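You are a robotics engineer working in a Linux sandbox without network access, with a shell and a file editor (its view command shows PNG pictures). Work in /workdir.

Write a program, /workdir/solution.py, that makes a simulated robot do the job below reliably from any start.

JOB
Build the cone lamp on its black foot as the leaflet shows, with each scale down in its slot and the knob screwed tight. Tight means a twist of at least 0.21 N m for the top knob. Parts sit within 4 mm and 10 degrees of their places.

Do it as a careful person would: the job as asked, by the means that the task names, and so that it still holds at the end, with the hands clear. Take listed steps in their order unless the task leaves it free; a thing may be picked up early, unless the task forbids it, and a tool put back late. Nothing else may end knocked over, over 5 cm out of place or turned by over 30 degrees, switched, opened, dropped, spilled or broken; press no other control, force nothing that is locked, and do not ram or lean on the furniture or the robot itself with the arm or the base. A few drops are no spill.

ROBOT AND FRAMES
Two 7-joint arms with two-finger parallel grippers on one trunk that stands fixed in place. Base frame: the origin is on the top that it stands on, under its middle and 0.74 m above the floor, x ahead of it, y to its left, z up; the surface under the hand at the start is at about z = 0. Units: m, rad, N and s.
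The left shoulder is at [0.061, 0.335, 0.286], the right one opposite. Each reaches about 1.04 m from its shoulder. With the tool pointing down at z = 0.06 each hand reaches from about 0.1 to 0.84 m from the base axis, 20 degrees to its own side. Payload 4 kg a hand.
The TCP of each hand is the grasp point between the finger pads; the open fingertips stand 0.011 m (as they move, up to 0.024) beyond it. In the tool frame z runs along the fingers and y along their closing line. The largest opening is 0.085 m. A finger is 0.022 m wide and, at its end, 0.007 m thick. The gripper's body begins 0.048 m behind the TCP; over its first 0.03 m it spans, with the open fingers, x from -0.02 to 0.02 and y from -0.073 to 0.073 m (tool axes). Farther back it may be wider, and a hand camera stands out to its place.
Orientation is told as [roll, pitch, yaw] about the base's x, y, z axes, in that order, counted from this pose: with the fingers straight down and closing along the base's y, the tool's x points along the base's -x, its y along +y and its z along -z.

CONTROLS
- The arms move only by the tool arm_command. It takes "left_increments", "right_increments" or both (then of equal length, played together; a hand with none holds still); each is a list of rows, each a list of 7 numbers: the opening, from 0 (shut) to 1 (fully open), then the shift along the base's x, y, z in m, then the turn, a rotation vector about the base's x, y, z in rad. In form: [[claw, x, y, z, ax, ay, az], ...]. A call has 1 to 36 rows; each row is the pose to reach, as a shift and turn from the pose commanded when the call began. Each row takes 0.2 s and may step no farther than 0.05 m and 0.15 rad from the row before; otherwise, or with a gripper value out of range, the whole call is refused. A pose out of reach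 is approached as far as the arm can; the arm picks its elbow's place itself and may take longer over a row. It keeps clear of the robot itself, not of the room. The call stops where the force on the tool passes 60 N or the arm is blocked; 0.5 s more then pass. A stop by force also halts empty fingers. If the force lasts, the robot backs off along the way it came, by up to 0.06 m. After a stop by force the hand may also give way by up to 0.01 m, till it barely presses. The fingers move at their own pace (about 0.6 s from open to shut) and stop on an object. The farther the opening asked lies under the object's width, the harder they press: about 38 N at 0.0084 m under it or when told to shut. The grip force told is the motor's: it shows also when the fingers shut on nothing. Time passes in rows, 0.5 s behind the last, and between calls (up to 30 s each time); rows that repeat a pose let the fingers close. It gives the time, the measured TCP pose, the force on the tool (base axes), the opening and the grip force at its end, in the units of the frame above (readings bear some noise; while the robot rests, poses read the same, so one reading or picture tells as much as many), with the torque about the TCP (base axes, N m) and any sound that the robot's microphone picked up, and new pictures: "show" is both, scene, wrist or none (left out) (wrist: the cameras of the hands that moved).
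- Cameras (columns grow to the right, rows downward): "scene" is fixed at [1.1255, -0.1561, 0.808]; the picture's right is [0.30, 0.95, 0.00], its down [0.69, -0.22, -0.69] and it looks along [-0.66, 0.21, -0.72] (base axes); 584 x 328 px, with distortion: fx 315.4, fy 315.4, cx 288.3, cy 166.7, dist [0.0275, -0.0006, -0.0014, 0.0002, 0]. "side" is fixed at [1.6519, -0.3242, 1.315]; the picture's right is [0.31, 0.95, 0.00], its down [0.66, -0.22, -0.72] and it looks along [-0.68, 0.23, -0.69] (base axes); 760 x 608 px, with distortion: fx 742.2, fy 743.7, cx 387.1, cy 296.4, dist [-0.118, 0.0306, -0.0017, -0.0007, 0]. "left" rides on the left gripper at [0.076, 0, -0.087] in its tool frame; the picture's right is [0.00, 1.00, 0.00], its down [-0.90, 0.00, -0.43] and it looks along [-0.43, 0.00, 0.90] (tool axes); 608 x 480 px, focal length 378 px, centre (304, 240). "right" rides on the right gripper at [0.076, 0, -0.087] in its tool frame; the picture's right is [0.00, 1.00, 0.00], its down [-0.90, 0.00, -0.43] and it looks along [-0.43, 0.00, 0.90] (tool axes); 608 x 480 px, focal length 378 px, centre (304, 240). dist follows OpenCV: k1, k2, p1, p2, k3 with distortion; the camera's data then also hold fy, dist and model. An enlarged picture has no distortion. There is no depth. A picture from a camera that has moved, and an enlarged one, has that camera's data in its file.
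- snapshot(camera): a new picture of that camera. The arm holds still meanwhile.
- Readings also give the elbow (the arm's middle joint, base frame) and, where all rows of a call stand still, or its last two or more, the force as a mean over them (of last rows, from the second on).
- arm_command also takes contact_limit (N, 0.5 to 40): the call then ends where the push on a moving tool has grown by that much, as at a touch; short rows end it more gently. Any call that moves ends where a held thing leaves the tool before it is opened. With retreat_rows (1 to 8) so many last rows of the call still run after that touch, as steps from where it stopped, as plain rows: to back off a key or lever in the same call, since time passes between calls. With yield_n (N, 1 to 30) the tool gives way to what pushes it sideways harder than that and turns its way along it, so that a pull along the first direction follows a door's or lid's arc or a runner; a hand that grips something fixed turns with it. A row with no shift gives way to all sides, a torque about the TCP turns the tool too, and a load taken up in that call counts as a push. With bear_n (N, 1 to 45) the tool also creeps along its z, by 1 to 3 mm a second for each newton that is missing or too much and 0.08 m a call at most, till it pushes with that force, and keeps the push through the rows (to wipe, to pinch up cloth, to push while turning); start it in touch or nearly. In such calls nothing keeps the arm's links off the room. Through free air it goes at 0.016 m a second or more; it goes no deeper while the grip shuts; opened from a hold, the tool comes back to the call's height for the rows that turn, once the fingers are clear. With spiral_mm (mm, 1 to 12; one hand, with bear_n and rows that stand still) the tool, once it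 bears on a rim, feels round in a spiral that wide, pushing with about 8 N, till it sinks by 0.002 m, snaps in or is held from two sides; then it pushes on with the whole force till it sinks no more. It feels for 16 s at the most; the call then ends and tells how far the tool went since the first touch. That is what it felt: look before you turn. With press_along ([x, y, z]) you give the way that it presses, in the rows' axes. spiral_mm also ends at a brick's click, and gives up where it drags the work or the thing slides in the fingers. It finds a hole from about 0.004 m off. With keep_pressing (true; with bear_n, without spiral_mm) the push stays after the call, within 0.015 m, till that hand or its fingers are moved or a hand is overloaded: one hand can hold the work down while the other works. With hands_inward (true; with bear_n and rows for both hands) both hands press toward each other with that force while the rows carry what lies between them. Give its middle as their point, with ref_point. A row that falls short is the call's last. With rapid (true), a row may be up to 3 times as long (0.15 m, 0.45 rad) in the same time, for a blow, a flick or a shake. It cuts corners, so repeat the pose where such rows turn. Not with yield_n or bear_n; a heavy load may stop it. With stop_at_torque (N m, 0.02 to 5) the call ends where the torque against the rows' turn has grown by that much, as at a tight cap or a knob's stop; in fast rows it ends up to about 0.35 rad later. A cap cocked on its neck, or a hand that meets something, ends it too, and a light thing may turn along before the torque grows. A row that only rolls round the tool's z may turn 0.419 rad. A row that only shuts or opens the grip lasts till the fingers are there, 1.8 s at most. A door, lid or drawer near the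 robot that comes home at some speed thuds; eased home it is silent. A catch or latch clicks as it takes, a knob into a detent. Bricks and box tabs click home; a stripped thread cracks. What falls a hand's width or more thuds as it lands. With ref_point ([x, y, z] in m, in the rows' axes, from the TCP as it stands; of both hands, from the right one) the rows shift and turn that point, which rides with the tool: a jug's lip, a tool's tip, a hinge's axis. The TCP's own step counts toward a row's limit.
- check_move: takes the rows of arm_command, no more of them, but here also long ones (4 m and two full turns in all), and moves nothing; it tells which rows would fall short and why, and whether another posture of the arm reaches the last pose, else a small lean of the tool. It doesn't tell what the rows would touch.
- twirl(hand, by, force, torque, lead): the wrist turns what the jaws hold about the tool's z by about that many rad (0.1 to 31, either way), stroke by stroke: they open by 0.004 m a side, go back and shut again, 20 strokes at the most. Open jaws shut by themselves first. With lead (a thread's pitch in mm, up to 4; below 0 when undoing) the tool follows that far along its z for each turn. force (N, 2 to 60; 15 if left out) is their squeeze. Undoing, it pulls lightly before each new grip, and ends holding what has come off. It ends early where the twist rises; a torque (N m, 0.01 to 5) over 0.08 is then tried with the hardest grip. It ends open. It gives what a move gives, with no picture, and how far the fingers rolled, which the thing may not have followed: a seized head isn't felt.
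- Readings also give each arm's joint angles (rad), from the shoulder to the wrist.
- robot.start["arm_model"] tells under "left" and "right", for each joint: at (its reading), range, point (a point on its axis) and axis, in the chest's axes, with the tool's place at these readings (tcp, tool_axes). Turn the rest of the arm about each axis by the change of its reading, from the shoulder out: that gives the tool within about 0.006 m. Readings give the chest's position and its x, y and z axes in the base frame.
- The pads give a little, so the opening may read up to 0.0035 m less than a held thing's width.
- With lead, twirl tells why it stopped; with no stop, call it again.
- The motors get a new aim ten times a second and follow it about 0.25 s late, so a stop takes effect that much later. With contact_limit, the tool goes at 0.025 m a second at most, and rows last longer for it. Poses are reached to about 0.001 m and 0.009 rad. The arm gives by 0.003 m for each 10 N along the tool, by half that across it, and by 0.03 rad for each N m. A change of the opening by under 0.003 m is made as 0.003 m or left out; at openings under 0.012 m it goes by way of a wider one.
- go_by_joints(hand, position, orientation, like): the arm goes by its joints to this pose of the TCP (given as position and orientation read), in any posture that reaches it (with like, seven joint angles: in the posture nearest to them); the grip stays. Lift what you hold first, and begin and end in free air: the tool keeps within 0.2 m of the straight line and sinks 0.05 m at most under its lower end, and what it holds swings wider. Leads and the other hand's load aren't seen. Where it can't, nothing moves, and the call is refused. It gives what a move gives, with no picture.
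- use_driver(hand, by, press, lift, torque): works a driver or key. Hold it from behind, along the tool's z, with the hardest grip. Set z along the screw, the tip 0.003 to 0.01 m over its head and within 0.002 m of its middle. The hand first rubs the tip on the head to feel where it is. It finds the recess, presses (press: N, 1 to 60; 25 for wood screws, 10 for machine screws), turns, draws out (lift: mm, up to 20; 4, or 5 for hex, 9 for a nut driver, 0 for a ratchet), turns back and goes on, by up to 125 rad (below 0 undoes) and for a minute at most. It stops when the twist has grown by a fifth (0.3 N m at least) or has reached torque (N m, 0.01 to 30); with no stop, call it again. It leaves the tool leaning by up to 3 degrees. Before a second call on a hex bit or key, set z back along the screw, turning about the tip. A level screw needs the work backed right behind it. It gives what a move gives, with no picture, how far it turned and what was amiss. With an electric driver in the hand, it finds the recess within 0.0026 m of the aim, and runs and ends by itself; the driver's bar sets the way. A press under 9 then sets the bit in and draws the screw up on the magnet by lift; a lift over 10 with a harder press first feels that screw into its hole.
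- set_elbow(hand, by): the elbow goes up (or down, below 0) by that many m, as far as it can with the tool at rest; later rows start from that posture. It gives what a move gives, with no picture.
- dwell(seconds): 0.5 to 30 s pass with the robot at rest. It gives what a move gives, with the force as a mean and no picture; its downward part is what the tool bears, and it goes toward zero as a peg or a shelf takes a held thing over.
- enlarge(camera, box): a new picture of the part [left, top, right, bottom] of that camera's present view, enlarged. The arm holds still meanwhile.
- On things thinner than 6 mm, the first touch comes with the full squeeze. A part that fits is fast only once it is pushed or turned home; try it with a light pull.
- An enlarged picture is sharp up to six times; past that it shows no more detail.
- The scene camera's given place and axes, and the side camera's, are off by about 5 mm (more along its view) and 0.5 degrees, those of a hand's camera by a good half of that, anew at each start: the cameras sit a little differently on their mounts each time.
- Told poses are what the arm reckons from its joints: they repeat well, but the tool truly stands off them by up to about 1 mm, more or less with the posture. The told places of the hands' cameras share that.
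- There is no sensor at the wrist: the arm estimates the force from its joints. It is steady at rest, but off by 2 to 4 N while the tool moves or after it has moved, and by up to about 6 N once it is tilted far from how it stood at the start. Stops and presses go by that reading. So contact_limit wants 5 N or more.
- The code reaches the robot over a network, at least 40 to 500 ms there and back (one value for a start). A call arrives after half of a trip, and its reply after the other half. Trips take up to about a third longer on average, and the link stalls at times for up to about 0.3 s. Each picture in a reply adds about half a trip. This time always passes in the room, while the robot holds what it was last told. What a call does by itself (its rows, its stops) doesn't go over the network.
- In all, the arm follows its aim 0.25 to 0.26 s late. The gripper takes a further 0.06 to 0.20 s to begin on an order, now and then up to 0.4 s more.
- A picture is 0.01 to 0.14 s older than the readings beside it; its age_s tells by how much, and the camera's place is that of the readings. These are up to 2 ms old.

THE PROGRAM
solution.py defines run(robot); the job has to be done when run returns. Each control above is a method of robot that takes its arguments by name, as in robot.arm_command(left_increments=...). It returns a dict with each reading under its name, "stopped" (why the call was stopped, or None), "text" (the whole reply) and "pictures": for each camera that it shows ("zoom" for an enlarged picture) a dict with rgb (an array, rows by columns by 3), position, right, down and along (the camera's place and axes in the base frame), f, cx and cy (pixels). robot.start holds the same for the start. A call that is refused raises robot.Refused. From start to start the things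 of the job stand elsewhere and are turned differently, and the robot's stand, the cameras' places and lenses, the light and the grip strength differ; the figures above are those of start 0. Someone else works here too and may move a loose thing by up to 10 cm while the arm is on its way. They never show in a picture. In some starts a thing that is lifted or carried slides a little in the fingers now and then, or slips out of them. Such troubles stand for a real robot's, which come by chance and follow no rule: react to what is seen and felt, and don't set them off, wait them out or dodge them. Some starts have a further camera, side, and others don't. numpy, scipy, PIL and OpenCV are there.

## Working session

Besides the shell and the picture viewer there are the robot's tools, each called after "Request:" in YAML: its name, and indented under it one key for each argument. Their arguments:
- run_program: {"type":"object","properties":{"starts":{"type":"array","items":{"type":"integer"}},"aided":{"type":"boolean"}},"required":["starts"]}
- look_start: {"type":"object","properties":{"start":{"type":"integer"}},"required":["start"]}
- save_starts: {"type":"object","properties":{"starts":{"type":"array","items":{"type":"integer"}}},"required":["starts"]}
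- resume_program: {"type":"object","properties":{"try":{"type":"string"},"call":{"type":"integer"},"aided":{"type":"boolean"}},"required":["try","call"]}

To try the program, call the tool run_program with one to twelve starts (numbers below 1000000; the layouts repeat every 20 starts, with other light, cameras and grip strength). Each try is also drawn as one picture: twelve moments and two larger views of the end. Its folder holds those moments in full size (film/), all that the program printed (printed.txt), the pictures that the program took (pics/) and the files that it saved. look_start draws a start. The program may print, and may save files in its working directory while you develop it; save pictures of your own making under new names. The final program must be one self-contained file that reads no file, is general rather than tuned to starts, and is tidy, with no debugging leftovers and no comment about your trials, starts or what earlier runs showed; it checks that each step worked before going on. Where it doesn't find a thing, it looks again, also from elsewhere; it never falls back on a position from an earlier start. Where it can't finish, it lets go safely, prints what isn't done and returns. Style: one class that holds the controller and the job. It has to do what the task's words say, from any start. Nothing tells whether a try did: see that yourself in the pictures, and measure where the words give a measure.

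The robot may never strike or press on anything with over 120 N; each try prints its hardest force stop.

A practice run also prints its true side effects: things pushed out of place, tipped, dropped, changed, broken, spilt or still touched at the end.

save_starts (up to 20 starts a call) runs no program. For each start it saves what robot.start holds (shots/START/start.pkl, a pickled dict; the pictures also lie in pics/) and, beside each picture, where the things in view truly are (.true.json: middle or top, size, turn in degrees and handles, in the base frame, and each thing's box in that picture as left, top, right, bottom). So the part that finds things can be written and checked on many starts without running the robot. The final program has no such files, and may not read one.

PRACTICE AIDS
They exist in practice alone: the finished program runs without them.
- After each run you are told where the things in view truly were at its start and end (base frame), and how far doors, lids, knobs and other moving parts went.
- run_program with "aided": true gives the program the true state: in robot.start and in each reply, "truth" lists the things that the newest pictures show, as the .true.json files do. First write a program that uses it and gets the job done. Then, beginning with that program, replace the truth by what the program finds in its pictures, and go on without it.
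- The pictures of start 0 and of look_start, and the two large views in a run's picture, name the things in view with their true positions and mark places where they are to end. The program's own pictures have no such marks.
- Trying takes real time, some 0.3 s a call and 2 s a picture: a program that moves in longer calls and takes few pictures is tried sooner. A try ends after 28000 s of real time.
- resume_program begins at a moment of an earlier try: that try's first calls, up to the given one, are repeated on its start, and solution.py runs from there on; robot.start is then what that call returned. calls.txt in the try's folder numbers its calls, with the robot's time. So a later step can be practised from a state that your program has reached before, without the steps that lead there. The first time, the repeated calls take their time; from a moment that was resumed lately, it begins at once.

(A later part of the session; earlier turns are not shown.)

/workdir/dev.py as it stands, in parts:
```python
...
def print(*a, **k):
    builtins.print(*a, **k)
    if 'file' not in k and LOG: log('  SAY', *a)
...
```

Request:
run_program:
  starts: [272,273,274,275,276,277,278,279,292,293,297,298]

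```text
start 272: the program ran to its end; ended at 1230 s after 680 calls; force stops 0; side effects: none; picture: runs/062_start272/film.png
truly, at the start (base frame, m): light sleeve middle [0.599, 0.026, 0.052], turned -148.0 degrees; large lamp ring middle [0.65, -0.081, 0.029], turned 117.0 degrees; large veneer scale middle [0.708, -0.17, 0.069], turned 135.0 degrees; large veneer scale middle [0.637, -0.241, 0.069], turned 135.0 degrees; large veneer scale middle [0.567, -0.312, 0.069], turned 135.0 degrees; large veneer scale middle [0.756, -0.218, 0.069], turned -45.0 degrees; large veneer scale middle [0.685, -0.289, 0.069], turned -45.0 degrees; large veneer scale middle [0.614, -0.36, 0.069], turned -45.0 degrees; medium lamp ring middle [0.547, -0.176, 0.027], turned -60.0 degrees; medium veneer scale middle [0.244, 0.293, 0.078], turned 135.0 degrees; medium veneer scale middle [0.174, 0.222, 0.078], turned 135.0 degrees; medium veneer scale middle [0.103, 0.151, 0.078], turned 135.0 degrees; medium veneer scale middle [0.3, 0.238, 0.078], turned -45.0 degrees; medium veneer scale middle [0.229, 0.167, 0.078], turned -45.0 degrees; medium veneer scale middle [0.158, 0.096, 0.078], turned -45.0 degrees; small lamp ring middle [0.513, 0.046, 0.014], turned 135.0 degrees
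truly, at the end (base frame, m): light sleeve middle [0.403, -0.064, 0.071], turned -170.0 degrees; large lamp ring middle [0.403, -0.064, 0.134], turned 133.0 degrees; large veneer scale middle [0.341, -0.078, 0.092], turned -167.0 degrees; large veneer scale middle [0.422, -0.003, 0.092], turned 73.0 degrees; large veneer scale middle [0.447, -0.11, 0.092], turned -46.0 degrees; large veneer scale middle [0.465, -0.049, 0.092], turned 13.0 degrees; large veneer scale middle [0.385, -0.124, 0.092], turned -107.0 degrees; large veneer scale middle [0.36, -0.017, 0.092], turned 133.0 degrees; medium lamp ring middle [0.403, -0.064, 0.171], turned -105.0 degrees; medium veneer scale middle [0.46, -0.08, 0.141], turned -15.0 degrees; medium veneer scale middle [0.388, -0.007, 0.141], turned 105.0 degrees; medium veneer scale middle [0.445, -0.022, 0.141], turned 44.0 degrees; medium veneer scale middle [0.346, -0.047, 0.141], turned 163.0 degrees; medium veneer scale middle [0.361, -0.105, 0.141], turned -135.0 degrees; medium veneer scale middle [0.418, -0.121, 0.141], turned -76.0 degrees; small lamp ring middle [0.403, -0.064, 0.194], turned 15.0 degrees
The lamp is built and the knob is tight.

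start 273: the program ran to its end; ended at 1635 s after 784 calls; force stops 0; side effects: none; picture: runs/062_start273/film.png
truly, at the start (base frame, m): light sleeve middle [0.635, 0.069, 0.052], turned -137.0 degrees; large lamp ring middle [0.651, -0.064, 0.029], turned 135.0 degrees; large veneer scale middle [0.743, -0.135, 0.069], turned 135.0 degrees; large veneer scale middle [0.673, -0.206, 0.069], turned 135.0 degrees; large veneer scale middle [0.602, -0.277, 0.069], turned 135.0 degrees; large veneer scale middle [0.791, -0.183, 0.069], turned -45.0 degrees; large veneer scale middle [0.72, -0.253, 0.069], turned -45.0 degrees; large veneer scale middle [0.65, -0.324, 0.069], turned -45.0 degrees; medium lamp ring middle [0.541, -0.173, 0.027], turned 135.0 degrees; medium veneer scale middle [0.28, 0.328, 0.078], turned 135.0 degrees; medium veneer scale middle [0.209, 0.258, 0.078], turned 135.0 degrees; medium veneer scale middle [0.138, 0.187, 0.078], turned 135.0 degrees; medium veneer scale middle [0.335, 0.273, 0.078], turned -45.0 degrees; medium veneer scale middle [0.265, 0.202, 0.078], turned -45.0 degrees; medium veneer scale middle [0.194, 0.131, 0.078], turned -45.0 degrees; small lamp ring middle [0.409, 0.124, 0.014], turned 113.0 degrees
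truly, at the end (base frame, m): light sleeve middle [0.439, -0.029, 0.071], turned -156.0 degrees; large lamp ring middle [0.439, -0.028, 0.134], turned 133.0 degrees; large veneer scale middle [0.377, -0.044, 0.092], turned -166.0 degrees; large veneer scale middle [0.483, -0.075, 0.092], turned -46.0 degrees; large veneer scale middle [0.501, -0.013, 0.092], turned 13.0 degrees; large veneer scale middle [0.395, 0.017, 0.092], turned 134.0 degrees; large veneer scale middle [0.457, 0.033, 0.092], turned 74.0 degrees; large veneer scale middle [0.42, -0.089, 0.092], turned -108.0 degrees; medium lamp ring middle [0.439, -0.029, 0.171], turned -166.0 degrees; medium veneer scale middle [0.382, -0.012, 0.141], turned 164.0 degrees; medium veneer scale middle [0.396, -0.07, 0.141], turned -137.0 degrees; medium veneer scale middle [0.424, 0.029, 0.141], turned 105.0 degrees; medium veneer scale middle [0.453, -0.086, 0.141], turned -76.0 degrees; medium veneer scale middle [0.482, 0.012, 0.141], turned 43.0 degrees; medium veneer scale middle [0.495, -0.045, 0.141], turned -17.0 degrees; small lamp ring middle [0.439, -0.028, 0.194], turned 134.0 degrees
The lamp is built and the knob is tight.

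start 274: the program ran to its end; ended at 1218 s after 659 calls; force stops 0; side effects: none; picture: runs/062_start274/film.png
truly, at the start (base frame, m): light sleeve middle [0.523, 0.031, 0.052], turned -94.0 degrees; large lamp ring middle [0.651, -0.064, 0.029], turned 135.0 degrees; large veneer scale middle [0.743, -0.135, 0.069], turned 135.0 degrees; large veneer scale middle [0.673, -0.206, 0.069], turned 135.0 degrees; large veneer scale middle [0.602, -0.277, 0.069], turned 135.0 degrees; large veneer scale middle [0.791, -0.183, 0.069], turned -45.0 degrees; large veneer scale middle [0.72, -0.253, 0.069], turned -45.0 degrees; large veneer scale middle [0.65, -0.324, 0.069], turned -45.0 degrees; medium lamp ring middle [0.53, -0.117, 0.027], turned -44.0 degrees; medium veneer scale middle [0.28, 0.328, 0.078], turned 135.0 degrees; medium veneer scale middle [0.209, 0.258, 0.078], turned 135.0 degrees; medium veneer scale middle [0.138, 0.187, 0.078], turned 135.0 degrees; medium veneer scale middle [0.335, 0.273, 0.078], turned -45.0 degrees; medium veneer scale middle [0.265, 0.202, 0.078], turned -45.0 degrees; medium veneer scale middle [0.194, 0.131, 0.078], turned -45.0 degrees; small lamp ring middle [0.614, 0.111, 0.011], turned -55.0 degrees
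truly, at the end (base frame, m): light sleeve middle [0.439, -0.028, 0.071], turned -97.0 degrees; large lamp ring middle [0.439, -0.028, 0.134], turned 134.0 degrees; large veneer scale middle [0.377, -0.044, 0.092], turned -166.0 degrees; large veneer scale middle [0.456, 0.033, 0.092], turned 74.0 degrees; large veneer scale middle [0.501, -0.013, 0.092], turned 14.0 degrees; large veneer scale middle [0.394, 0.017, 0.092], turned 135.0 degrees; large veneer scale middle [0.421, -0.089, 0.092], turned -106.0 degrees; large veneer scale middle [0.483, -0.074, 0.092], turned -46.0 degrees; medium lamp ring middle [0.438, -0.028, 0.171], turned -106.0 degrees; medium veneer scale middle [0.453, -0.086, 0.141], turned -76.0 degrees; medium veneer scale middle [0.495, -0.045, 0.141], turned -16.0 degrees; medium veneer scale middle [0.481, 0.012, 0.141], turned 44.0 degrees; medium veneer scale middle [0.382, -0.012, 0.141], turned 163.0 degrees; medium veneer scale middle [0.396, -0.069, 0.141], turned -137.0 degrees; medium veneer scale middle [0.424, 0.029, 0.141], turned 104.0 degrees; small lamp ring middle [0.438, -0.028, 0.194], turned 14.0 degrees
The lamp is built and the knob is tight.

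start 275: the program ran to its end; ended at 1363 s after 762 calls; force stops 0; side effects: none; picture: runs/062_start275/film.png
truly, at the start (base frame, m): light sleeve middle [0.61, 0.09, 0.052], turned 43.0 degrees; large lamp ring middle [0.639, -0.039, 0.029], turned 16.0 degrees; large veneer scale middle [0.743, -0.135, 0.069], turned 135.0 degrees; large veneer scale middle [0.673, -0.206, 0.069], turned 135.0 degrees; large veneer scale middle [0.602, -0.277, 0.069], turned 135.0 degrees; large veneer scale middle [0.791, -0.183, 0.069], turned -45.0 degrees; large veneer scale middle [0.72, -0.253, 0.069], turned -45.0 degrees; large veneer scale middle [0.65, -0.324, 0.069], turned -45.0 degrees; medium lamp ring middle [0.509, -0.165, 0.027], turned -101.0 degrees; medium veneer scale middle [0.28, 0.328, 0.078], turned 135.0 degrees; medium veneer scale middle [0.209, 0.258, 0.078], turned 135.0 degrees; medium veneer scale middle [0.138, 0.187, 0.078], turned 135.0 degrees; medium veneer scale middle [0.335, 0.273, 0.078], turned -45.0 degrees; medium veneer scale middle [0.265, 0.202, 0.078], turned -45.0 degrees; medium veneer scale middle [0.194, 0.131, 0.078], turned -45.0 degrees; small lamp ring middle [0.387, 0.315, 0.014], turned 11.0 degrees
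truly, at the end (base frame, m): light sleeve middle [0.438, -0.028, 0.072], turned 20.0 degrees; large lamp ring middle [0.439, -0.028, 0.134], turned 16.0 degrees; large veneer scale middle [0.378, -0.046, 0.092], turned -163.0 degrees; large veneer scale middle [0.454, 0.034, 0.092], turned 76.0 degrees; large veneer scale middle [0.5, -0.011, 0.092], turned 16.0 degrees; large veneer scale middle [0.393, 0.016, 0.092], turned 137.0 degrees; large veneer scale middle [0.423, -0.09, 0.092], turned -104.0 degrees; large veneer scale middle [0.485, -0.073, 0.092], turned -44.0 degrees; medium lamp ring middle [0.438, -0.028, 0.172], turned -164.0 degrees; medium veneer scale middle [0.455, -0.086, 0.141], turned -74.0 degrees; medium veneer scale middle [0.479, 0.014, 0.141], turned 46.0 degrees; medium veneer scale middle [0.422, 0.028, 0.141], turned 107.0 degrees; medium veneer scale middle [0.381, -0.014, 0.141], turned 165.0 degrees; medium veneer scale middle [0.397, -0.07, 0.141], turned -136.0 degrees; medium veneer scale middle [0.496, -0.043, 0.141], turned -15.0 degrees; small lamp ring middle [0.307, -0.111, 0.025], turned -67.0 degrees
Trying again: the small ring doesn't show in the fingers.
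Trying again: there is no way to bring the small ring to its place.
Trying again: there is no way to bring the small ring to its place.
Trying again: there is no way to bring the small ring to its place.
Trying again: there is no way to bring the small ring to its place.
Trying again: there is no way to bring the small ring to its place.
Trying again: there is no way to bring the small ring to its place.
Stopping: there is no way to bring the small ring to its place. Not done: the small ring, the small scales, the knob, tightening the knob.

start 276: the program ran to its end; ended at 1176 s after 652 calls; force stops 0; side effects: none; picture: runs/062_start276/film.png
truly, at the start (base frame, m): light sleeve middle [0.559, -0.015, 0.052], turned 114.0 degrees; large lamp ring middle [0.716, 0.002, 0.028], turned -39.0 degrees; large veneer scale middle [0.743, -0.135, 0.069], turned 135.0 degrees; large veneer scale middle [0.673, -0.206, 0.069], turned 135.0 degrees; large veneer scale middle [0.602, -0.277, 0.069], turned 135.0 degrees; large veneer scale middle [0.791, -0.183, 0.069], turned -45.0 degrees; large veneer scale middle [0.72, -0.253, 0.069], turned -45.0 degrees; large veneer scale middle [0.65, -0.324, 0.069], turned -45.0 degrees; medium lamp ring middle [0.553, -0.187, 0.027], turned 170.0 degrees; medium veneer scale middle [0.28, 0.328, 0.078], turned 135.0 degrees; medium veneer scale middle [0.209, 0.258, 0.078], turned 135.0 degrees; medium veneer scale middle [0.138, 0.187, 0.078], turned 135.0 degrees; medium veneer scale middle [0.335, 0.273, 0.078], turned -45.0 degrees; medium veneer scale middle [0.265, 0.202, 0.078], turned -45.0 degrees; medium veneer scale middle [0.194, 0.131, 0.078], turned -45.0 degrees; small lamp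 ring middle [0.516, 0.177, 0.014], turned -68.0 degrees
truly, at the end (base frame, m): light sleeve middle [0.438, -0.029, 0.071], turned 102.0 degrees; large lamp ring middle [0.439, -0.028, 0.134], turned -43.0 degrees; large veneer scale middle [0.378, -0.047, 0.092], turned -163.0 degrees; large veneer scale middle [0.485, -0.072, 0.092], turned -44.0 degrees; large veneer scale middle [0.424, -0.091, 0.092], turned -102.0 degrees; large veneer scale middle [0.392, 0.015, 0.092], turned 137.0 degrees; large veneer scale middle [0.5, -0.01, 0.092], turned 16.0 degrees; large veneer scale middle [0.453, 0.033, 0.092], turned 76.0 degrees; medium lamp ring middle [0.439, -0.028, 0.171], turned 138.0 degrees; medium veneer scale middle [0.497, -0.04, 0.141], turned -10.0 degrees; medium veneer scale middle [0.457, -0.085, 0.141], turned -71.0 degrees; medium veneer scale middle [0.478, 0.016, 0.141], turned 50.0 degrees; medium veneer scale middle [0.381, -0.016, 0.141], turned 167.0 degrees; medium veneer scale middle [0.399, -0.073, 0.141], turned -131.0 degrees; medium veneer scale middle [0.42, 0.028, 0.141], turned 110.0 degrees; small lamp ring middle [0.439, -0.028, 0.194], turned -105.0 degrees
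The lamp is built and the knob is tight.

start 277: the program ran to its end; ended at 1453 s after 773 calls; force stops 0; side effects: none; picture: runs/062_start277/film.png
truly, at the start (base frame, m): light sleeve middle [0.54, 0.013, 0.052], turned 175.0 degrees; large lamp ring middle [0.651, -0.064, 0.029], turned 135.0 degrees; large veneer scale middle [0.743, -0.135, 0.069], turned 135.0 degrees; large veneer scale middle [0.673, -0.206, 0.069], turned 135.0 degrees; large veneer scale middle [0.602, -0.277, 0.069], turned 135.0 degrees; large veneer scale middle [0.791, -0.183, 0.069], turned -45.0 degrees; large veneer scale middle [0.72, -0.253, 0.069], turned -45.0 degrees; large veneer scale middle [0.65, -0.324, 0.069], turned -45.0 degrees; medium lamp ring middle [0.572, -0.165, 0.027], turned -56.0 degrees; medium veneer scale middle [0.28, 0.328, 0.078], turned 135.0 degrees; medium veneer scale middle [0.209, 0.258, 0.078], turned 135.0 degrees; medium veneer scale middle [0.138, 0.187, 0.078], turned 135.0 degrees; medium veneer scale middle [0.335, 0.273, 0.078], turned -45.0 degrees; medium veneer scale middle [0.265, 0.202, 0.078], turned -45.0 degrees; medium veneer scale middle [0.194, 0.131, 0.078], turned -45.0 degrees; small lamp ring middle [0.329, 0.053, 0.014], turned 64.0 degrees
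truly, at the end (base frame, m): light sleeve middle [0.439, -0.028, 0.071], turned 171.0 degrees; large lamp ring middle [0.439, -0.028, 0.134], turned 135.0 degrees; large veneer scale middle [0.377, -0.045, 0.092], turned -165.0 degrees; large veneer scale middle [0.455, 0.033, 0.092], turned 74.0 degrees; large veneer scale middle [0.422, -0.09, 0.092], turned -105.0 degrees; large veneer scale middle [0.394, 0.017, 0.092], turned 135.0 degrees; large veneer scale middle [0.484, -0.074, 0.092], turned -46.0 degrees; large veneer scale middle [0.5, -0.012, 0.092], turned 15.0 degrees; medium lamp ring middle [0.438, -0.028, 0.171], turned 17.0 degrees; medium veneer scale middle [0.456, -0.085, 0.141], turned -73.0 degrees; medium veneer scale middle [0.398, -0.072, 0.141], turned -133.0 degrees; medium veneer scale middle [0.421, 0.028, 0.141], turned 107.0 degrees; medium veneer scale middle [0.381, -0.015, 0.141], turned 166.0 degrees; medium veneer scale middle [0.496, -0.042, 0.141], turned -14.0 degrees; medium veneer scale middle [0.479, 0.015, 0.141], turned 47.0 degrees; small lamp ring middle [0.439, -0.028, 0.194], turned 15.0 degrees
The lamp is built and the knob is tight.

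start 278: the program ran to its end; ended at 1389 s after 688 calls; force stops 0; side effects: none; picture: runs/062_start278/film.png
truly, at the start (base frame, m): light sleeve middle [0.683, 0.103, 0.017], turned -52.0 degrees; large lamp ring middle [0.668, -0.078, 0.029], turned -42.0 degrees; large veneer scale middle [0.743, -0.135, 0.069], turned 135.0 degrees; large veneer scale middle [0.673, -0.206, 0.069], turned 135.0 degrees; large veneer scale middle [0.602, -0.277, 0.069], turned 135.0 degrees; large veneer scale middle [0.791, -0.183, 0.069], turned -45.0 degrees; large veneer scale middle [0.72, -0.253, 0.069], turned -45.0 degrees; large veneer scale middle [0.65, -0.324, 0.069], turned -45.0 degrees; medium lamp ring middle [0.559, -0.172, 0.027], turned 157.0 degrees; medium veneer scale middle [0.28, 0.328, 0.078], turned 135.0 degrees; medium veneer scale middle [0.209, 0.258, 0.078], turned 135.0 degrees; medium veneer scale middle [0.138, 0.187, 0.078], turned 135.0 degrees; medium veneer scale middle [0.335, 0.273, 0.078], turned -45.0 degrees; medium veneer scale middle [0.265, 0.202, 0.078], turned -45.0 degrees; medium veneer scale middle [0.194, 0.131, 0.078], turned -45.0 degrees; small lamp ring middle [0.469, 0.105, 0.014], turned -71.0 degrees
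truly, at the end (base frame, m): light sleeve middle [0.439, -0.029, 0.071], turned 14.0 degrees; large lamp ring middle [0.439, -0.028, 0.134], turned 14.0 degrees; large veneer scale middle [0.377, -0.044, 0.092], turned -166.0 degrees; large veneer scale middle [0.483, -0.074, 0.092], turned -46.0 degrees; large veneer scale middle [0.501, -0.013, 0.092], turned 13.0 degrees; large veneer scale middle [0.395, 0.018, 0.092], turned 132.0 degrees; large veneer scale middle [0.42, -0.089, 0.092], turned -107.0 degrees; large veneer scale middle [0.456, 0.033, 0.092], turned 76.0 degrees; medium lamp ring middle [0.439, -0.028, 0.171], turned 135.0 degrees; medium veneer scale middle [0.454, -0.086, 0.141], turned -74.0 degrees; medium veneer scale middle [0.48, 0.014, 0.141], turned 46.0 degrees; medium veneer scale middle [0.423, 0.029, 0.141], turned 104.0 degrees; medium veneer scale middle [0.381, -0.014, 0.141], turned 166.0 degrees; medium veneer scale middle [0.496, -0.044, 0.141], turned -15.0 degrees; medium veneer scale middle [0.397, -0.07, 0.141], turned -135.0 degrees; small lamp ring middle [0.439, -0.028, 0.194], turned 14.0 degrees
The lamp is built and the knob is tight.

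start 279: the program ran to its end; ended at 1809 s after 971 calls; force stops 0; side effects: none; picture: runs/062_start279/film.png
truly, at the start (base frame, m): light sleeve middle [0.346, -0.073, 0.052], turned -142.0 degrees; large lamp ring middle [0.651, -0.064, 0.029], turned 135.0 degrees; large veneer scale middle [0.743, -0.135, 0.069], turned 135.0 degrees; large veneer scale middle [0.673, -0.206, 0.069], turned 135.0 degrees; large veneer scale middle [0.602, -0.277, 0.069], turned 135.0 degrees; large veneer scale middle [0.791, -0.183, 0.069], turned -45.0 degrees; large veneer scale middle [0.72, -0.253, 0.069], turned -45.0 degrees; large veneer scale middle [0.65, -0.324, 0.069], turned -45.0 degrees; medium lamp ring middle [0.487, -0.177, 0.027], turned 110.0 degrees; medium veneer scale middle [0.28, 0.328, 0.078], turned 135.0 degrees; medium veneer scale middle [0.209, 0.258, 0.078], turned 135.0 degrees; medium veneer scale middle [0.138, 0.187, 0.078], turned 135.0 degrees; medium veneer scale middle [0.335, 0.273, 0.078], turned -45.0 degrees; medium veneer scale middle [0.265, 0.202, 0.078], turned -45.0 degrees; medium veneer scale middle [0.194, 0.131, 0.078], turned -45.0 degrees; small lamp ring middle [0.553, 0.151, 0.014], turned -74.0 degrees
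truly, at the end (base frame, m): light sleeve middle [0.439, -0.028, 0.071], turned -178.0 degrees; large lamp ring middle [0.439, -0.028, 0.134], turned 133.0 degrees; large veneer scale middle [0.376, -0.042, 0.092], turned -167.0 degrees; large veneer scale middle [0.501, -0.014, 0.092], turned 13.0 degrees; large veneer scale middle [0.482, -0.075, 0.092], turned -47.0 degrees; large veneer scale middle [0.395, 0.018, 0.092], turned 134.0 degrees; large veneer scale middle [0.42, -0.089, 0.092], turned -107.0 degrees; large veneer scale middle [0.458, 0.033, 0.092], turned 72.0 degrees; medium lamp ring middle [0.439, -0.028, 0.171], turned 76.0 degrees; medium veneer scale middle [0.382, -0.013, 0.141], turned 166.0 degrees; medium veneer scale middle [0.455, -0.085, 0.141], turned -75.0 degrees; medium veneer scale middle [0.48, 0.014, 0.141], turned 46.0 degrees; medium veneer scale middle [0.496, -0.043, 0.141], turned -15.0 degrees; medium veneer scale middle [0.422, 0.029, 0.141], turned 106.0 degrees; medium veneer scale middle [0.397, -0.07, 0.141], turned -136.0 degrees; small lamp ring middle [0.439, -0.028, 0.194], turned 15.0 degrees
Trying again: the knob slipped out of the fingers.
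Trying again: the knob slipped out of the fingers.
The lamp is built and the knob is tight.

start 292: the program ran to its end; ended at 1199 s after 637 calls; force stops 0; side effects: none; picture: runs/062_start292/film.png
truly, at the start (base frame, m): light sleeve middle [0.599, 0.026, 0.052], turned -148.0 degrees; large lamp ring middle [0.65, -0.081, 0.029], turned 117.0 degrees; large veneer scale middle [0.708, -0.171, 0.069], turned 135.0 degrees; large veneer scale middle [0.637, -0.241, 0.069], turned 135.0 degrees; large veneer scale middle [0.567, -0.312, 0.069], turned 135.0 degrees; large veneer scale middle [0.756, -0.218, 0.069], turned -45.0 degrees; large veneer scale middle [0.685, -0.289, 0.069], turned -45.0 degrees; large veneer scale middle [0.614, -0.36, 0.069], turned -45.0 degrees; medium lamp ring middle [0.547, -0.176, 0.027], turned -60.0 degrees; medium veneer scale middle [0.245, 0.293, 0.078], turned 135.0 degrees; medium veneer scale middle [0.174, 0.222, 0.078], turned 135.0 degrees; medium veneer scale middle [0.103, 0.151, 0.078], turned 135.0 degrees; medium veneer scale middle [0.3, 0.237, 0.078], turned -45.0 degrees; medium veneer scale middle [0.229, 0.167, 0.078], turned -45.0 degrees; medium veneer scale middle [0.159, 0.096, 0.078], turned -45.0 degrees; small lamp ring middle [0.513, 0.046, 0.014], turned 135.0 degrees
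truly, at the end (base frame, m): light sleeve middle [0.404, -0.064, 0.071], turned -163.0 degrees; large lamp ring middle [0.403, -0.064, 0.134], turned 74.0 degrees; large veneer scale middle [0.342, -0.078, 0.092], turned -166.0 degrees; large veneer scale middle [0.36, -0.018, 0.092], turned 134.0 degrees; large veneer scale middle [0.386, -0.124, 0.092], turned -107.0 degrees; large veneer scale middle [0.466, -0.048, 0.092], turned 13.0 degrees; large veneer scale middle [0.421, -0.003, 0.092], turned 74.0 degrees; large veneer scale middle [0.447, -0.11, 0.092], turned -47.0 degrees; medium lamp ring middle [0.404, -0.064, 0.171], turned -105.0 degrees; medium veneer scale middle [0.445, -0.022, 0.141], turned 45.0 degrees; medium veneer scale middle [0.389, -0.007, 0.141], turned 105.0 degrees; medium veneer scale middle [0.347, -0.048, 0.141], turned 165.0 degrees; medium veneer scale middle [0.419, -0.121, 0.141], turned -75.0 degrees; medium veneer scale middle [0.362, -0.105, 0.141], turned -135.0 degrees; medium veneer scale middle [0.461, -0.079, 0.141], turned -15.0 degrees; small lamp ring middle [0.403, -0.064, 0.194], turned 15.0 degrees
The lamp is built and the knob is tight.

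start 293: the program ran to its end; ended at 1531 s after 798 calls; force stops 0; side effects: none; picture: runs/062_start293/film.png
truly, at the start (base frame, m): light sleeve middle [0.635, 0.069, 0.052], turned -137.0 degrees; large lamp ring middle [0.651, -0.064, 0.029], turned 135.0 degrees; large veneer scale middle [0.743, -0.135, 0.069], turned 135.0 degrees; large veneer scale middle [0.673, -0.206, 0.069], turned 135.0 degrees; large veneer scale middle [0.602, -0.277, 0.069], turned 135.0 degrees; large veneer scale middle [0.791, -0.183, 0.069], turned -45.0 degrees; large veneer scale middle [0.72, -0.253, 0.069], turned -45.0 degrees; large veneer scale middle [0.65, -0.324, 0.069], turned -45.0 degrees; medium lamp ring middle [0.541, -0.173, 0.027], turned 135.0 degrees; medium veneer scale middle [0.28, 0.328, 0.078], turned 135.0 degrees; medium veneer scale middle [0.209, 0.258, 0.078], turned 135.0 degrees; medium veneer scale middle [0.138, 0.187, 0.078], turned 135.0 degrees; medium veneer scale middle [0.335, 0.273, 0.078], turned -45.0 degrees; medium veneer scale middle [0.265, 0.202, 0.078], turned -45.0 degrees; medium veneer scale middle [0.194, 0.131, 0.078], turned -45.0 degrees; small lamp ring middle [0.409, 0.124, 0.014], turned 113.0 degrees
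truly, at the end (base frame, m): light sleeve middle [0.438, -0.029, 0.071], turned -147.0 degrees; large lamp ring middle [0.439, -0.028, 0.134], turned 137.0 degrees; large veneer scale middle [0.378, -0.047, 0.092], turned -163.0 degrees; large veneer scale middle [0.485, -0.072, 0.092], turned -43.0 degrees; large veneer scale middle [0.424, -0.09, 0.092], turned -103.0 degrees; large veneer scale middle [0.392, 0.015, 0.092], turned 137.0 degrees; large veneer scale middle [0.5, -0.01, 0.092], turned 16.0 degrees; large veneer scale middle [0.453, 0.034, 0.092], turned 77.0 degrees; medium lamp ring middle [0.438, -0.029, 0.171], turned -166.0 degrees; medium veneer scale middle [0.495, -0.046, 0.141], turned -18.0 degrees; medium veneer scale middle [0.453, -0.086, 0.141], turned -76.0 degrees; medium veneer scale middle [0.481, 0.012, 0.141], turned 44.0 degrees; medium veneer scale middle [0.381, -0.013, 0.141], turned 166.0 degrees; medium veneer scale middle [0.424, 0.029, 0.141], turned 104.0 degrees; medium veneer scale middle [0.396, -0.07, 0.141], turned -134.0 degrees; small lamp ring middle [0.439, -0.029, 0.194], turned 15.0 degrees
Trying again: there is no way to bring the small ring to its place.
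The lamp is built and the knob is tight.

start 297: the program ran to its end; ended at 1392 s after 735 calls; force stops 0; side effects: none; picture: runs/062_start297/film.png
truly, at the start (base frame, m): light sleeve middle [0.54, 0.013, 0.052], turned 175.0 degrees; large lamp ring middle [0.651, -0.064, 0.029], turned 135.0 degrees; large veneer scale middle [0.743, -0.135, 0.069], turned 135.0 degrees; large veneer scale middle [0.673, -0.206, 0.069], turned 135.0 degrees; large veneer scale middle [0.602, -0.277, 0.069], turned 135.0 degrees; large veneer scale middle [0.791, -0.183, 0.069], turned -45.0 degrees; large veneer scale middle [0.72, -0.253, 0.069], turned -45.0 degrees; large veneer scale middle [0.65, -0.324, 0.069], turned -45.0 degrees; medium lamp ring middle [0.572, -0.165, 0.027], turned -56.0 degrees; medium veneer scale middle [0.28, 0.328, 0.078], turned 135.0 degrees; medium veneer scale middle [0.209, 0.258, 0.078], turned 135.0 degrees; medium veneer scale middle [0.138, 0.187, 0.078], turned 135.0 degrees; medium veneer scale middle [0.335, 0.273, 0.078], turned -45.0 degrees; medium veneer scale middle [0.265, 0.202, 0.078], turned -45.0 degrees; medium veneer scale middle [0.194, 0.131, 0.078], turned -45.0 degrees; small lamp ring middle [0.329, 0.053, 0.014], turned 64.0 degrees
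truly, at the end (base frame, m): light sleeve middle [0.439, -0.029, 0.071], turned 173.0 degrees; large lamp ring middle [0.439, -0.028, 0.134], turned -164.0 degrees; large veneer scale middle [0.378, -0.046, 0.092], turned -164.0 degrees; large veneer scale middle [0.485, -0.072, 0.092], turned -44.0 degrees; large veneer scale middle [0.424, -0.09, 0.092], turned -102.0 degrees; large veneer scale middle [0.393, 0.016, 0.092], turned 136.0 degrees; large veneer scale middle [0.5, -0.01, 0.092], turned 17.0 degrees; large veneer scale middle [0.454, 0.034, 0.092], turned 77.0 degrees; medium lamp ring middle [0.439, -0.028, 0.171], turned -105.0 degrees; medium veneer scale middle [0.454, -0.085, 0.141], turned -74.0 degrees; medium veneer scale middle [0.481, 0.013, 0.141], turned 45.0 degrees; medium veneer scale middle [0.424, 0.029, 0.141], turned 105.0 degrees; medium veneer scale middle [0.382, -0.013, 0.141], turned 165.0 degrees; medium veneer scale middle [0.396, -0.069, 0.141], turned -137.0 degrees; medium veneer scale middle [0.496, -0.044, 0.141], turned -16.0 degrees; small lamp ring middle [0.439, -0.028, 0.194], turned 134.0 degrees
The lamp is built and the knob is tight.

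start 298: the program ran to its end; ended at 1477 s after 656 calls; force stops 0; side effects: none; picture: runs/062_start298/film.png
truly, at the start (base frame, m): light sleeve middle [0.683, 0.103, 0.017], turned -52.0 degrees; large lamp ring middle [0.668, -0.078, 0.029], turned -42.0 degrees; large veneer scale middle [0.743, -0.135, 0.069], turned 135.0 degrees; large veneer scale middle [0.673, -0.206, 0.069], turned 135.0 degrees; large veneer scale middle [0.602, -0.277, 0.069], turned 135.0 degrees; large veneer scale middle [0.791, -0.183, 0.069], turned -45.0 degrees; large veneer scale middle [0.72, -0.254, 0.069], turned -45.0 degrees; large veneer scale middle [0.65, -0.324, 0.069], turned -45.0 degrees; medium lamp ring middle [0.559, -0.173, 0.027], turned 157.0 degrees; medium veneer scale middle [0.28, 0.328, 0.078], turned 135.0 degrees; medium veneer scale middle [0.209, 0.258, 0.078], turned 135.0 degrees; medium veneer scale middle [0.138, 0.187, 0.078], turned 135.0 degrees; medium veneer scale middle [0.335, 0.273, 0.078], turned -45.0 degrees; medium veneer scale middle [0.265, 0.202, 0.078], turned -45.0 degrees; medium veneer scale middle [0.194, 0.131, 0.078], turned -45.0 degrees; small lamp ring middle [0.469, 0.105, 0.014], turned -71.0 degrees
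truly, at the end (base frame, m): light sleeve middle [0.438, -0.029, 0.071], turned 14.0 degrees; large lamp ring middle [0.439, -0.028, 0.134], turned 14.0 degrees; large veneer scale middle [0.377, -0.043, 0.092], turned -167.0 degrees; large veneer scale middle [0.483, -0.075, 0.092], turned -46.0 degrees; large veneer scale middle [0.457, 0.032, 0.092], turned 74.0 degrees; large veneer scale middle [0.395, 0.018, 0.092], turned 132.0 degrees; large veneer scale middle [0.421, -0.09, 0.092], turned -107.0 degrees; large veneer scale middle [0.5, -0.014, 0.092], turned 13.0 degrees; medium lamp ring middle [0.439, -0.028, 0.171], turned 136.0 degrees; medium veneer scale middle [0.496, -0.043, 0.141], turned -13.0 degrees; medium veneer scale middle [0.48, 0.013, 0.141], turned 46.0 degrees; medium veneer scale middle [0.423, 0.028, 0.141], turned 105.0 degrees; medium veneer scale middle [0.381, -0.013, 0.141], turned 164.0 degrees; medium veneer scale middle [0.397, -0.071, 0.141], turned -134.0 degrees; medium veneer scale middle [0.454, -0.086, 0.141], turned -75.0 degrees; small lamp ring middle [0.439, -0.029, 0.194], turned 15.0 degrees
The lamp is built and the knob is tight.
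```

```bash
cd /workdir; cat pics.py; ls runs/062_start275/pics | tail -75 | tr '\n' ' '; echo; sed -n '470,600p' runs/062_start275/calls.txt | awk '{printf "%s:%s:%s  ", $1,$2,$4}'
```

```text
import sys,glob,numpy as np,cv2
from PIL import Image
d=glob.glob(f'/workdir/runs/{sys.argv[1]}*')[0]; c=int(sys.argv[2]); ns=sys.argv[3:]
w,h=1500//c,1200//c
W=Image.new('RGB',(w*c,h*((len(ns)+c-1)//c)))
for i,n in enumerate(ns):
    f=sorted(glob.glob(f'{d}/pics/{int(n):03d}_*.png'))[0]
    a=(255*(np.array(Image.open(f).convert('RGB'))/255.)**0.7).astype(np.uint8); im=Image.fromarray(a); im.thumbnail((w,h)); a=np.array(im)
    cv2.putText(a,n,(3,14),0,.5,(0,255,255),1,cv2.LINE_AA); W.paste(Image.fromarray(a),(i%c*w,i//c*h))
W.save('/workdir/v/a.png')
611_zoom.png 616_zoom.json 616_zoom.png 623_zoom.json 623_zoom.png 631_right.json 631_right.png 635_zoom.json 635_zoom.png 639_zoom.json 639_zoom.png 644_zoom.json 644_zoom.png 651_zoom.json 651_zoom.png 659_right.json 659_right.png 663_zoom.json 663_zoom.png 667_zoom.json 667_zoom.png 672_zoom.json 672_zoom.png 679_zoom.json 679_zoom.png 687_right.json 687_right.png 691_zoom.json 691_zoom.png 695_zoom.json 695_zoom.png 700_zoom.json 700_zoom.png 707_zoom.json 707_zoom.png 715_right.json 715_right.png 719_zoom.json 719_zoom.png 723_zoom.json 723_zoom.png 728_zoom.json 728_zoom.png 735_zoom.json 735_zoom.png 743_right.json 743_right.png 747_zoom.json 747_zoom.png 751_zoom.json 751_zoom.png 756_zoom.json 756_zoom.png 763_zoom.json 763_zoom.png 771_right.json 771_right.png 775_zoom.json 775_zoom.png 779_zoom.json 779_zoom.png 784_zoom.json 784_zoom.png 791_zoom.json 791_zoom.png 799_right.json 799_right.png 803_zoom.json 803_zoom.png 807_zoom.json 807_zoom.png 812_zoom.json 812_zoom.png 819_zoom.json 819_zoom.png 
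470:734.0:arm_command  471:737.1:arm_command  472:739.9:arm_command  473:741.6:arm_command  474:741.7:enlarge  475:742.6:arm_command  476:745.6:arm_command  477:746.9:arm_command  478:748.3:arm_command  479:749.5:arm_command  480:751.4:arm_command  481:754.8:arm_command  482:756.8:arm_command  483:756.8:enlarge  484:758.0:arm_command  485:758.8:arm_command  486:760.8:arm_command  487:762.2:arm_command  488:763.0:arm_command  489:764.3:arm_command  490:765.7:arm_command  491:766.9:arm_command  492:768.5:arm_command  493:768.5:enlarge  494:769.5:arm_command  495:773.2:arm_command  496:774.0:arm_command  497:774.1:enlarge  498:774.3:enlarge  499:777.2:arm_command  500:781.5:go_by_joints  501:782.3:arm_command  502:784.5:arm_command  503:787.1:arm_command  504:787.1:enlarge  505:788.1:arm_command  506:791.1:arm_command  507:792.9:arm_command  508:794.3:arm_command  509:795.5:arm_command  510:797.7:arm_command  511:800.2:arm_command  512:802.4:arm_command  513:803.2:arm_command  514:803.3:enlarge  515:803.5:enlarge  516:805.2:arm_command  517:806.5:arm_command  518:807.4:arm_command  519:809.2:arm_command  520:810.0:arm_command  521:810.1:snapshot  522:811.1:arm_command  523:814.3:arm_command  524:817.5:arm_command  525:818.3:arm_command  526:818.4:snapshot  527:819.2:arm_command  528:822.4:arm_command  529:825.6:arm_command  530:828.8:arm_command  531:831.8:arm_command  532:832.5:arm_command  533:832.6:snapshot  534:833.7:arm_command  535:837.8:go_by_joints  536:838.6:arm_command  537:841.2:arm_command  538:842.0:arm_command  539:842.1:snapshot  540:843.0:arm_command  541:845.7:arm_command  542:846.5:arm_command  543:847.4:arm_command  544:850.0:arm_command  545:850.8:arm_command  546:850.9:snapshot  547:868.0:arm_command  548:870.8:arm_command  549:871.6:arm_command  550:872.4:arm_command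  551:874.8:arm_command  552:877.1:arm_command  553:877.9:arm_command  554:877.9:enlarge  555:878.8:arm_command  556:886.5:arm_command  557:887.3:arm_command  558:887.4:enlarge  559:888.3:arm_command  560:894.5:arm_command  561:900.8:arm_command  562:901.6:arm_command  563:901.7:enlarge  564:902.6:arm_command  565:904.8:arm_command  566:905.5:arm_command  567:906.4:arm_command  568:909.4:arm_command  569:910.1:arm_command  570:910.2:enlarge  571:926.6:arm_command  572:930.4:arm_command  573:931.9:arm_command  574:932.7:arm_command  575:935.1:arm_command  576:935.9:arm_command  577:936.0:snapshot  578:937.0:arm_command  579:940.2:arm_command  580:941.0:arm_command  581:941.0:enlarge  582:942.0:arm_command  583:949.6:arm_command  584:950.4:arm_command  585:950.4:enlarge  586:951.4:arm_command  587:957.5:arm_command  588:963.9:arm_command  589:964.6:arm_command  590:964.7:enlarge  591:965.6:arm_command  592:968.4:arm_command  593:969.9:arm_command  594:970.7:arm_command  595:973.7:arm_command  596:974.5:arm_command  597:974.6:enlarge  598:990.8:arm_command  599:994.6:arm_command  600:996.1:arm_command  
```

View /workdir/runs/062_start275/film.png

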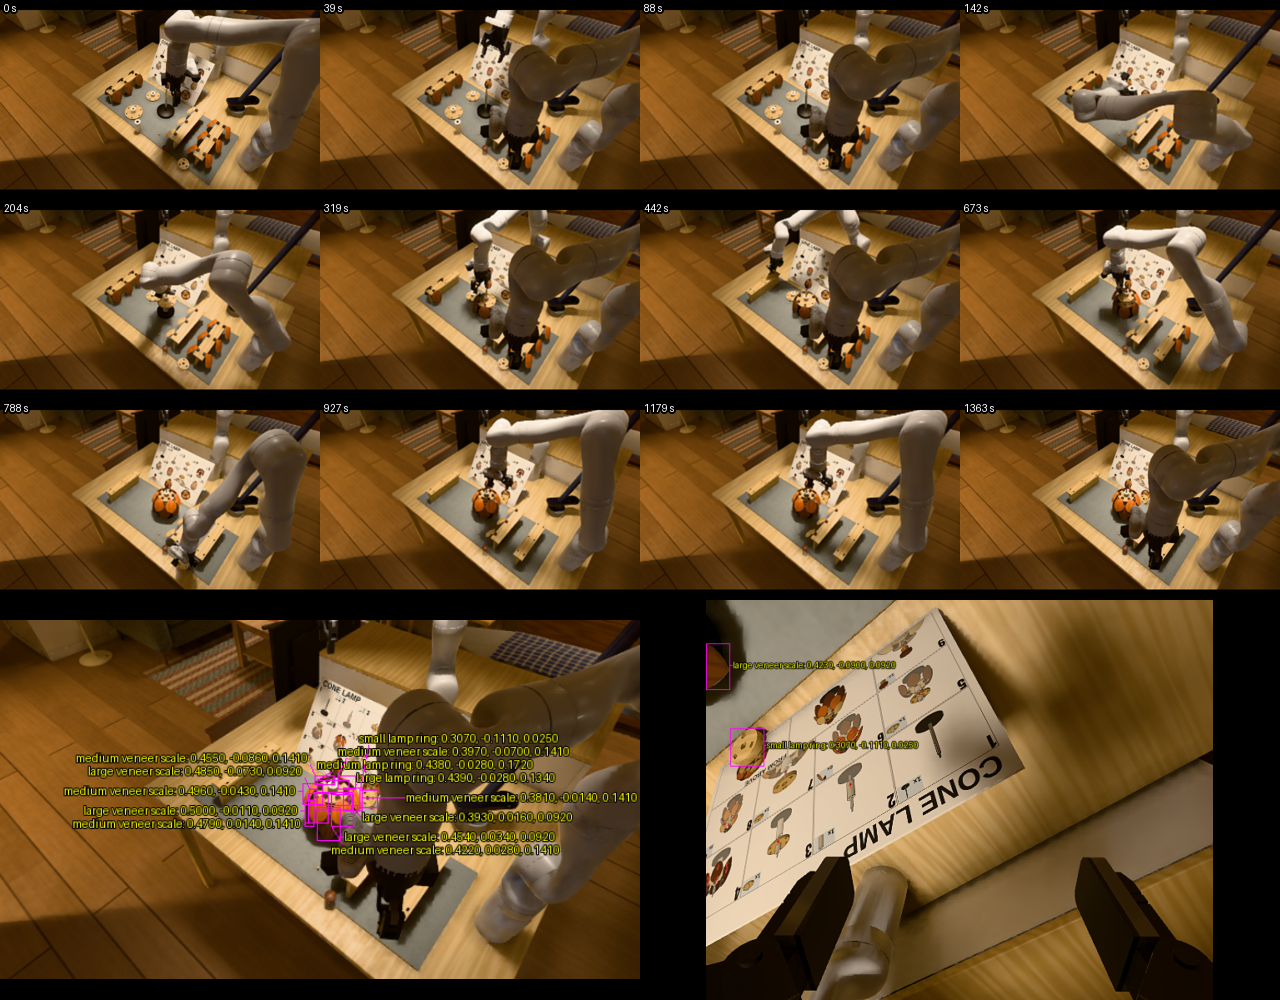

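```bash
cd /workdir; ls runs/062_start275/pics/*.png | sed 's/.*\///' | awk -F_ '$1>520 && $1<625' | tr '\n' ' '; ls runs/062_start275; grep -c . runs/062_start275/calls.txt; python - <<'E'
import glob
calls=[l.split() for l in open('runs/062_start275/calls.txt')]
c=[x[0] for x in calls if x[-1] in('enlarge','snapshot')]
p=[f.split('/')[-1] for f in sorted(glob.glob('runs/062_start275/pics/*.png')) if not f.split('/')[-1].startswith('000')]
print(len(c),len(p)); print([(a,b) for a,b in zip(c,p) if 490<int(a)<580])
E
```

```text
523_zoom.png 533_zoom.png 543_zoom.png 547_zoom.png 548_zoom.png 554_zoom.png 565_zoom.png 566_zoom.png 572_left.png 577_left.png 585_left.png 591_right.png 598_left.png 607_zoom.png 611_zoom.png 616_zoom.png 623_zoom.png calls.txt
film
film.png
pics
printed.txt
solution.py
762
116 116
[('493', '543_zoom.png'), ('497', '547_zoom.png'), ('498', '548_zoom.png'), ('504', '554_zoom.png'), ('514', '565_zoom.png'), ('515', '566_zoom.png'), ('521', '572_left.png'), ('526', '577_left.png'), ('533', '585_left.png'), ('539', '591_right.png'), ('546', '598_left.png'), ('554', '607_zoom.png'), ('558', '611_zoom.png'), ('563', '616_zoom.png'), ('570', '623_zoom.png'), ('577', '631_right.png')]
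```

```bash
cd /workdir; python pics.py 062_start275 3 554 565 566 572 607 611; for n in 554 565 566; do cat runs/062_start275/pics/${n}_zoom.json | tr -d ' \n' | cut -c1-500; echo; done
```

```text
{"position":[0.4453,0.3663,0.1653],"right":[0.6552,-0.7555,-0.0058],"down":[-0.68,-0.593,0.4312],"along":[-0.3292,-0.2786,-0.9022],"f":997.7,"cx":311.9,"cy":237.4,"age_s":0.019}

{"position":[0.3627,-0.0444,0.3423],"right":[-0.9669,-0.2554,0.0047],"down":[-0.2284,0.8725,0.4317],"along":[-0.1144,0.4163,-0.902],"f":456.2,"cx":366.6,"cy":289.4,"age_s":0.031}

{"position":[0.3626,-0.0444,0.3424],"right":[-0.9668,-0.2555,0.0047],"down":[-0.2285,0.8726,0.4316],"along":[-0.1144,0.4162,-0.902],"f":779.3,"cx":315.3,"cy":119.5,"age_s":0.03}
```

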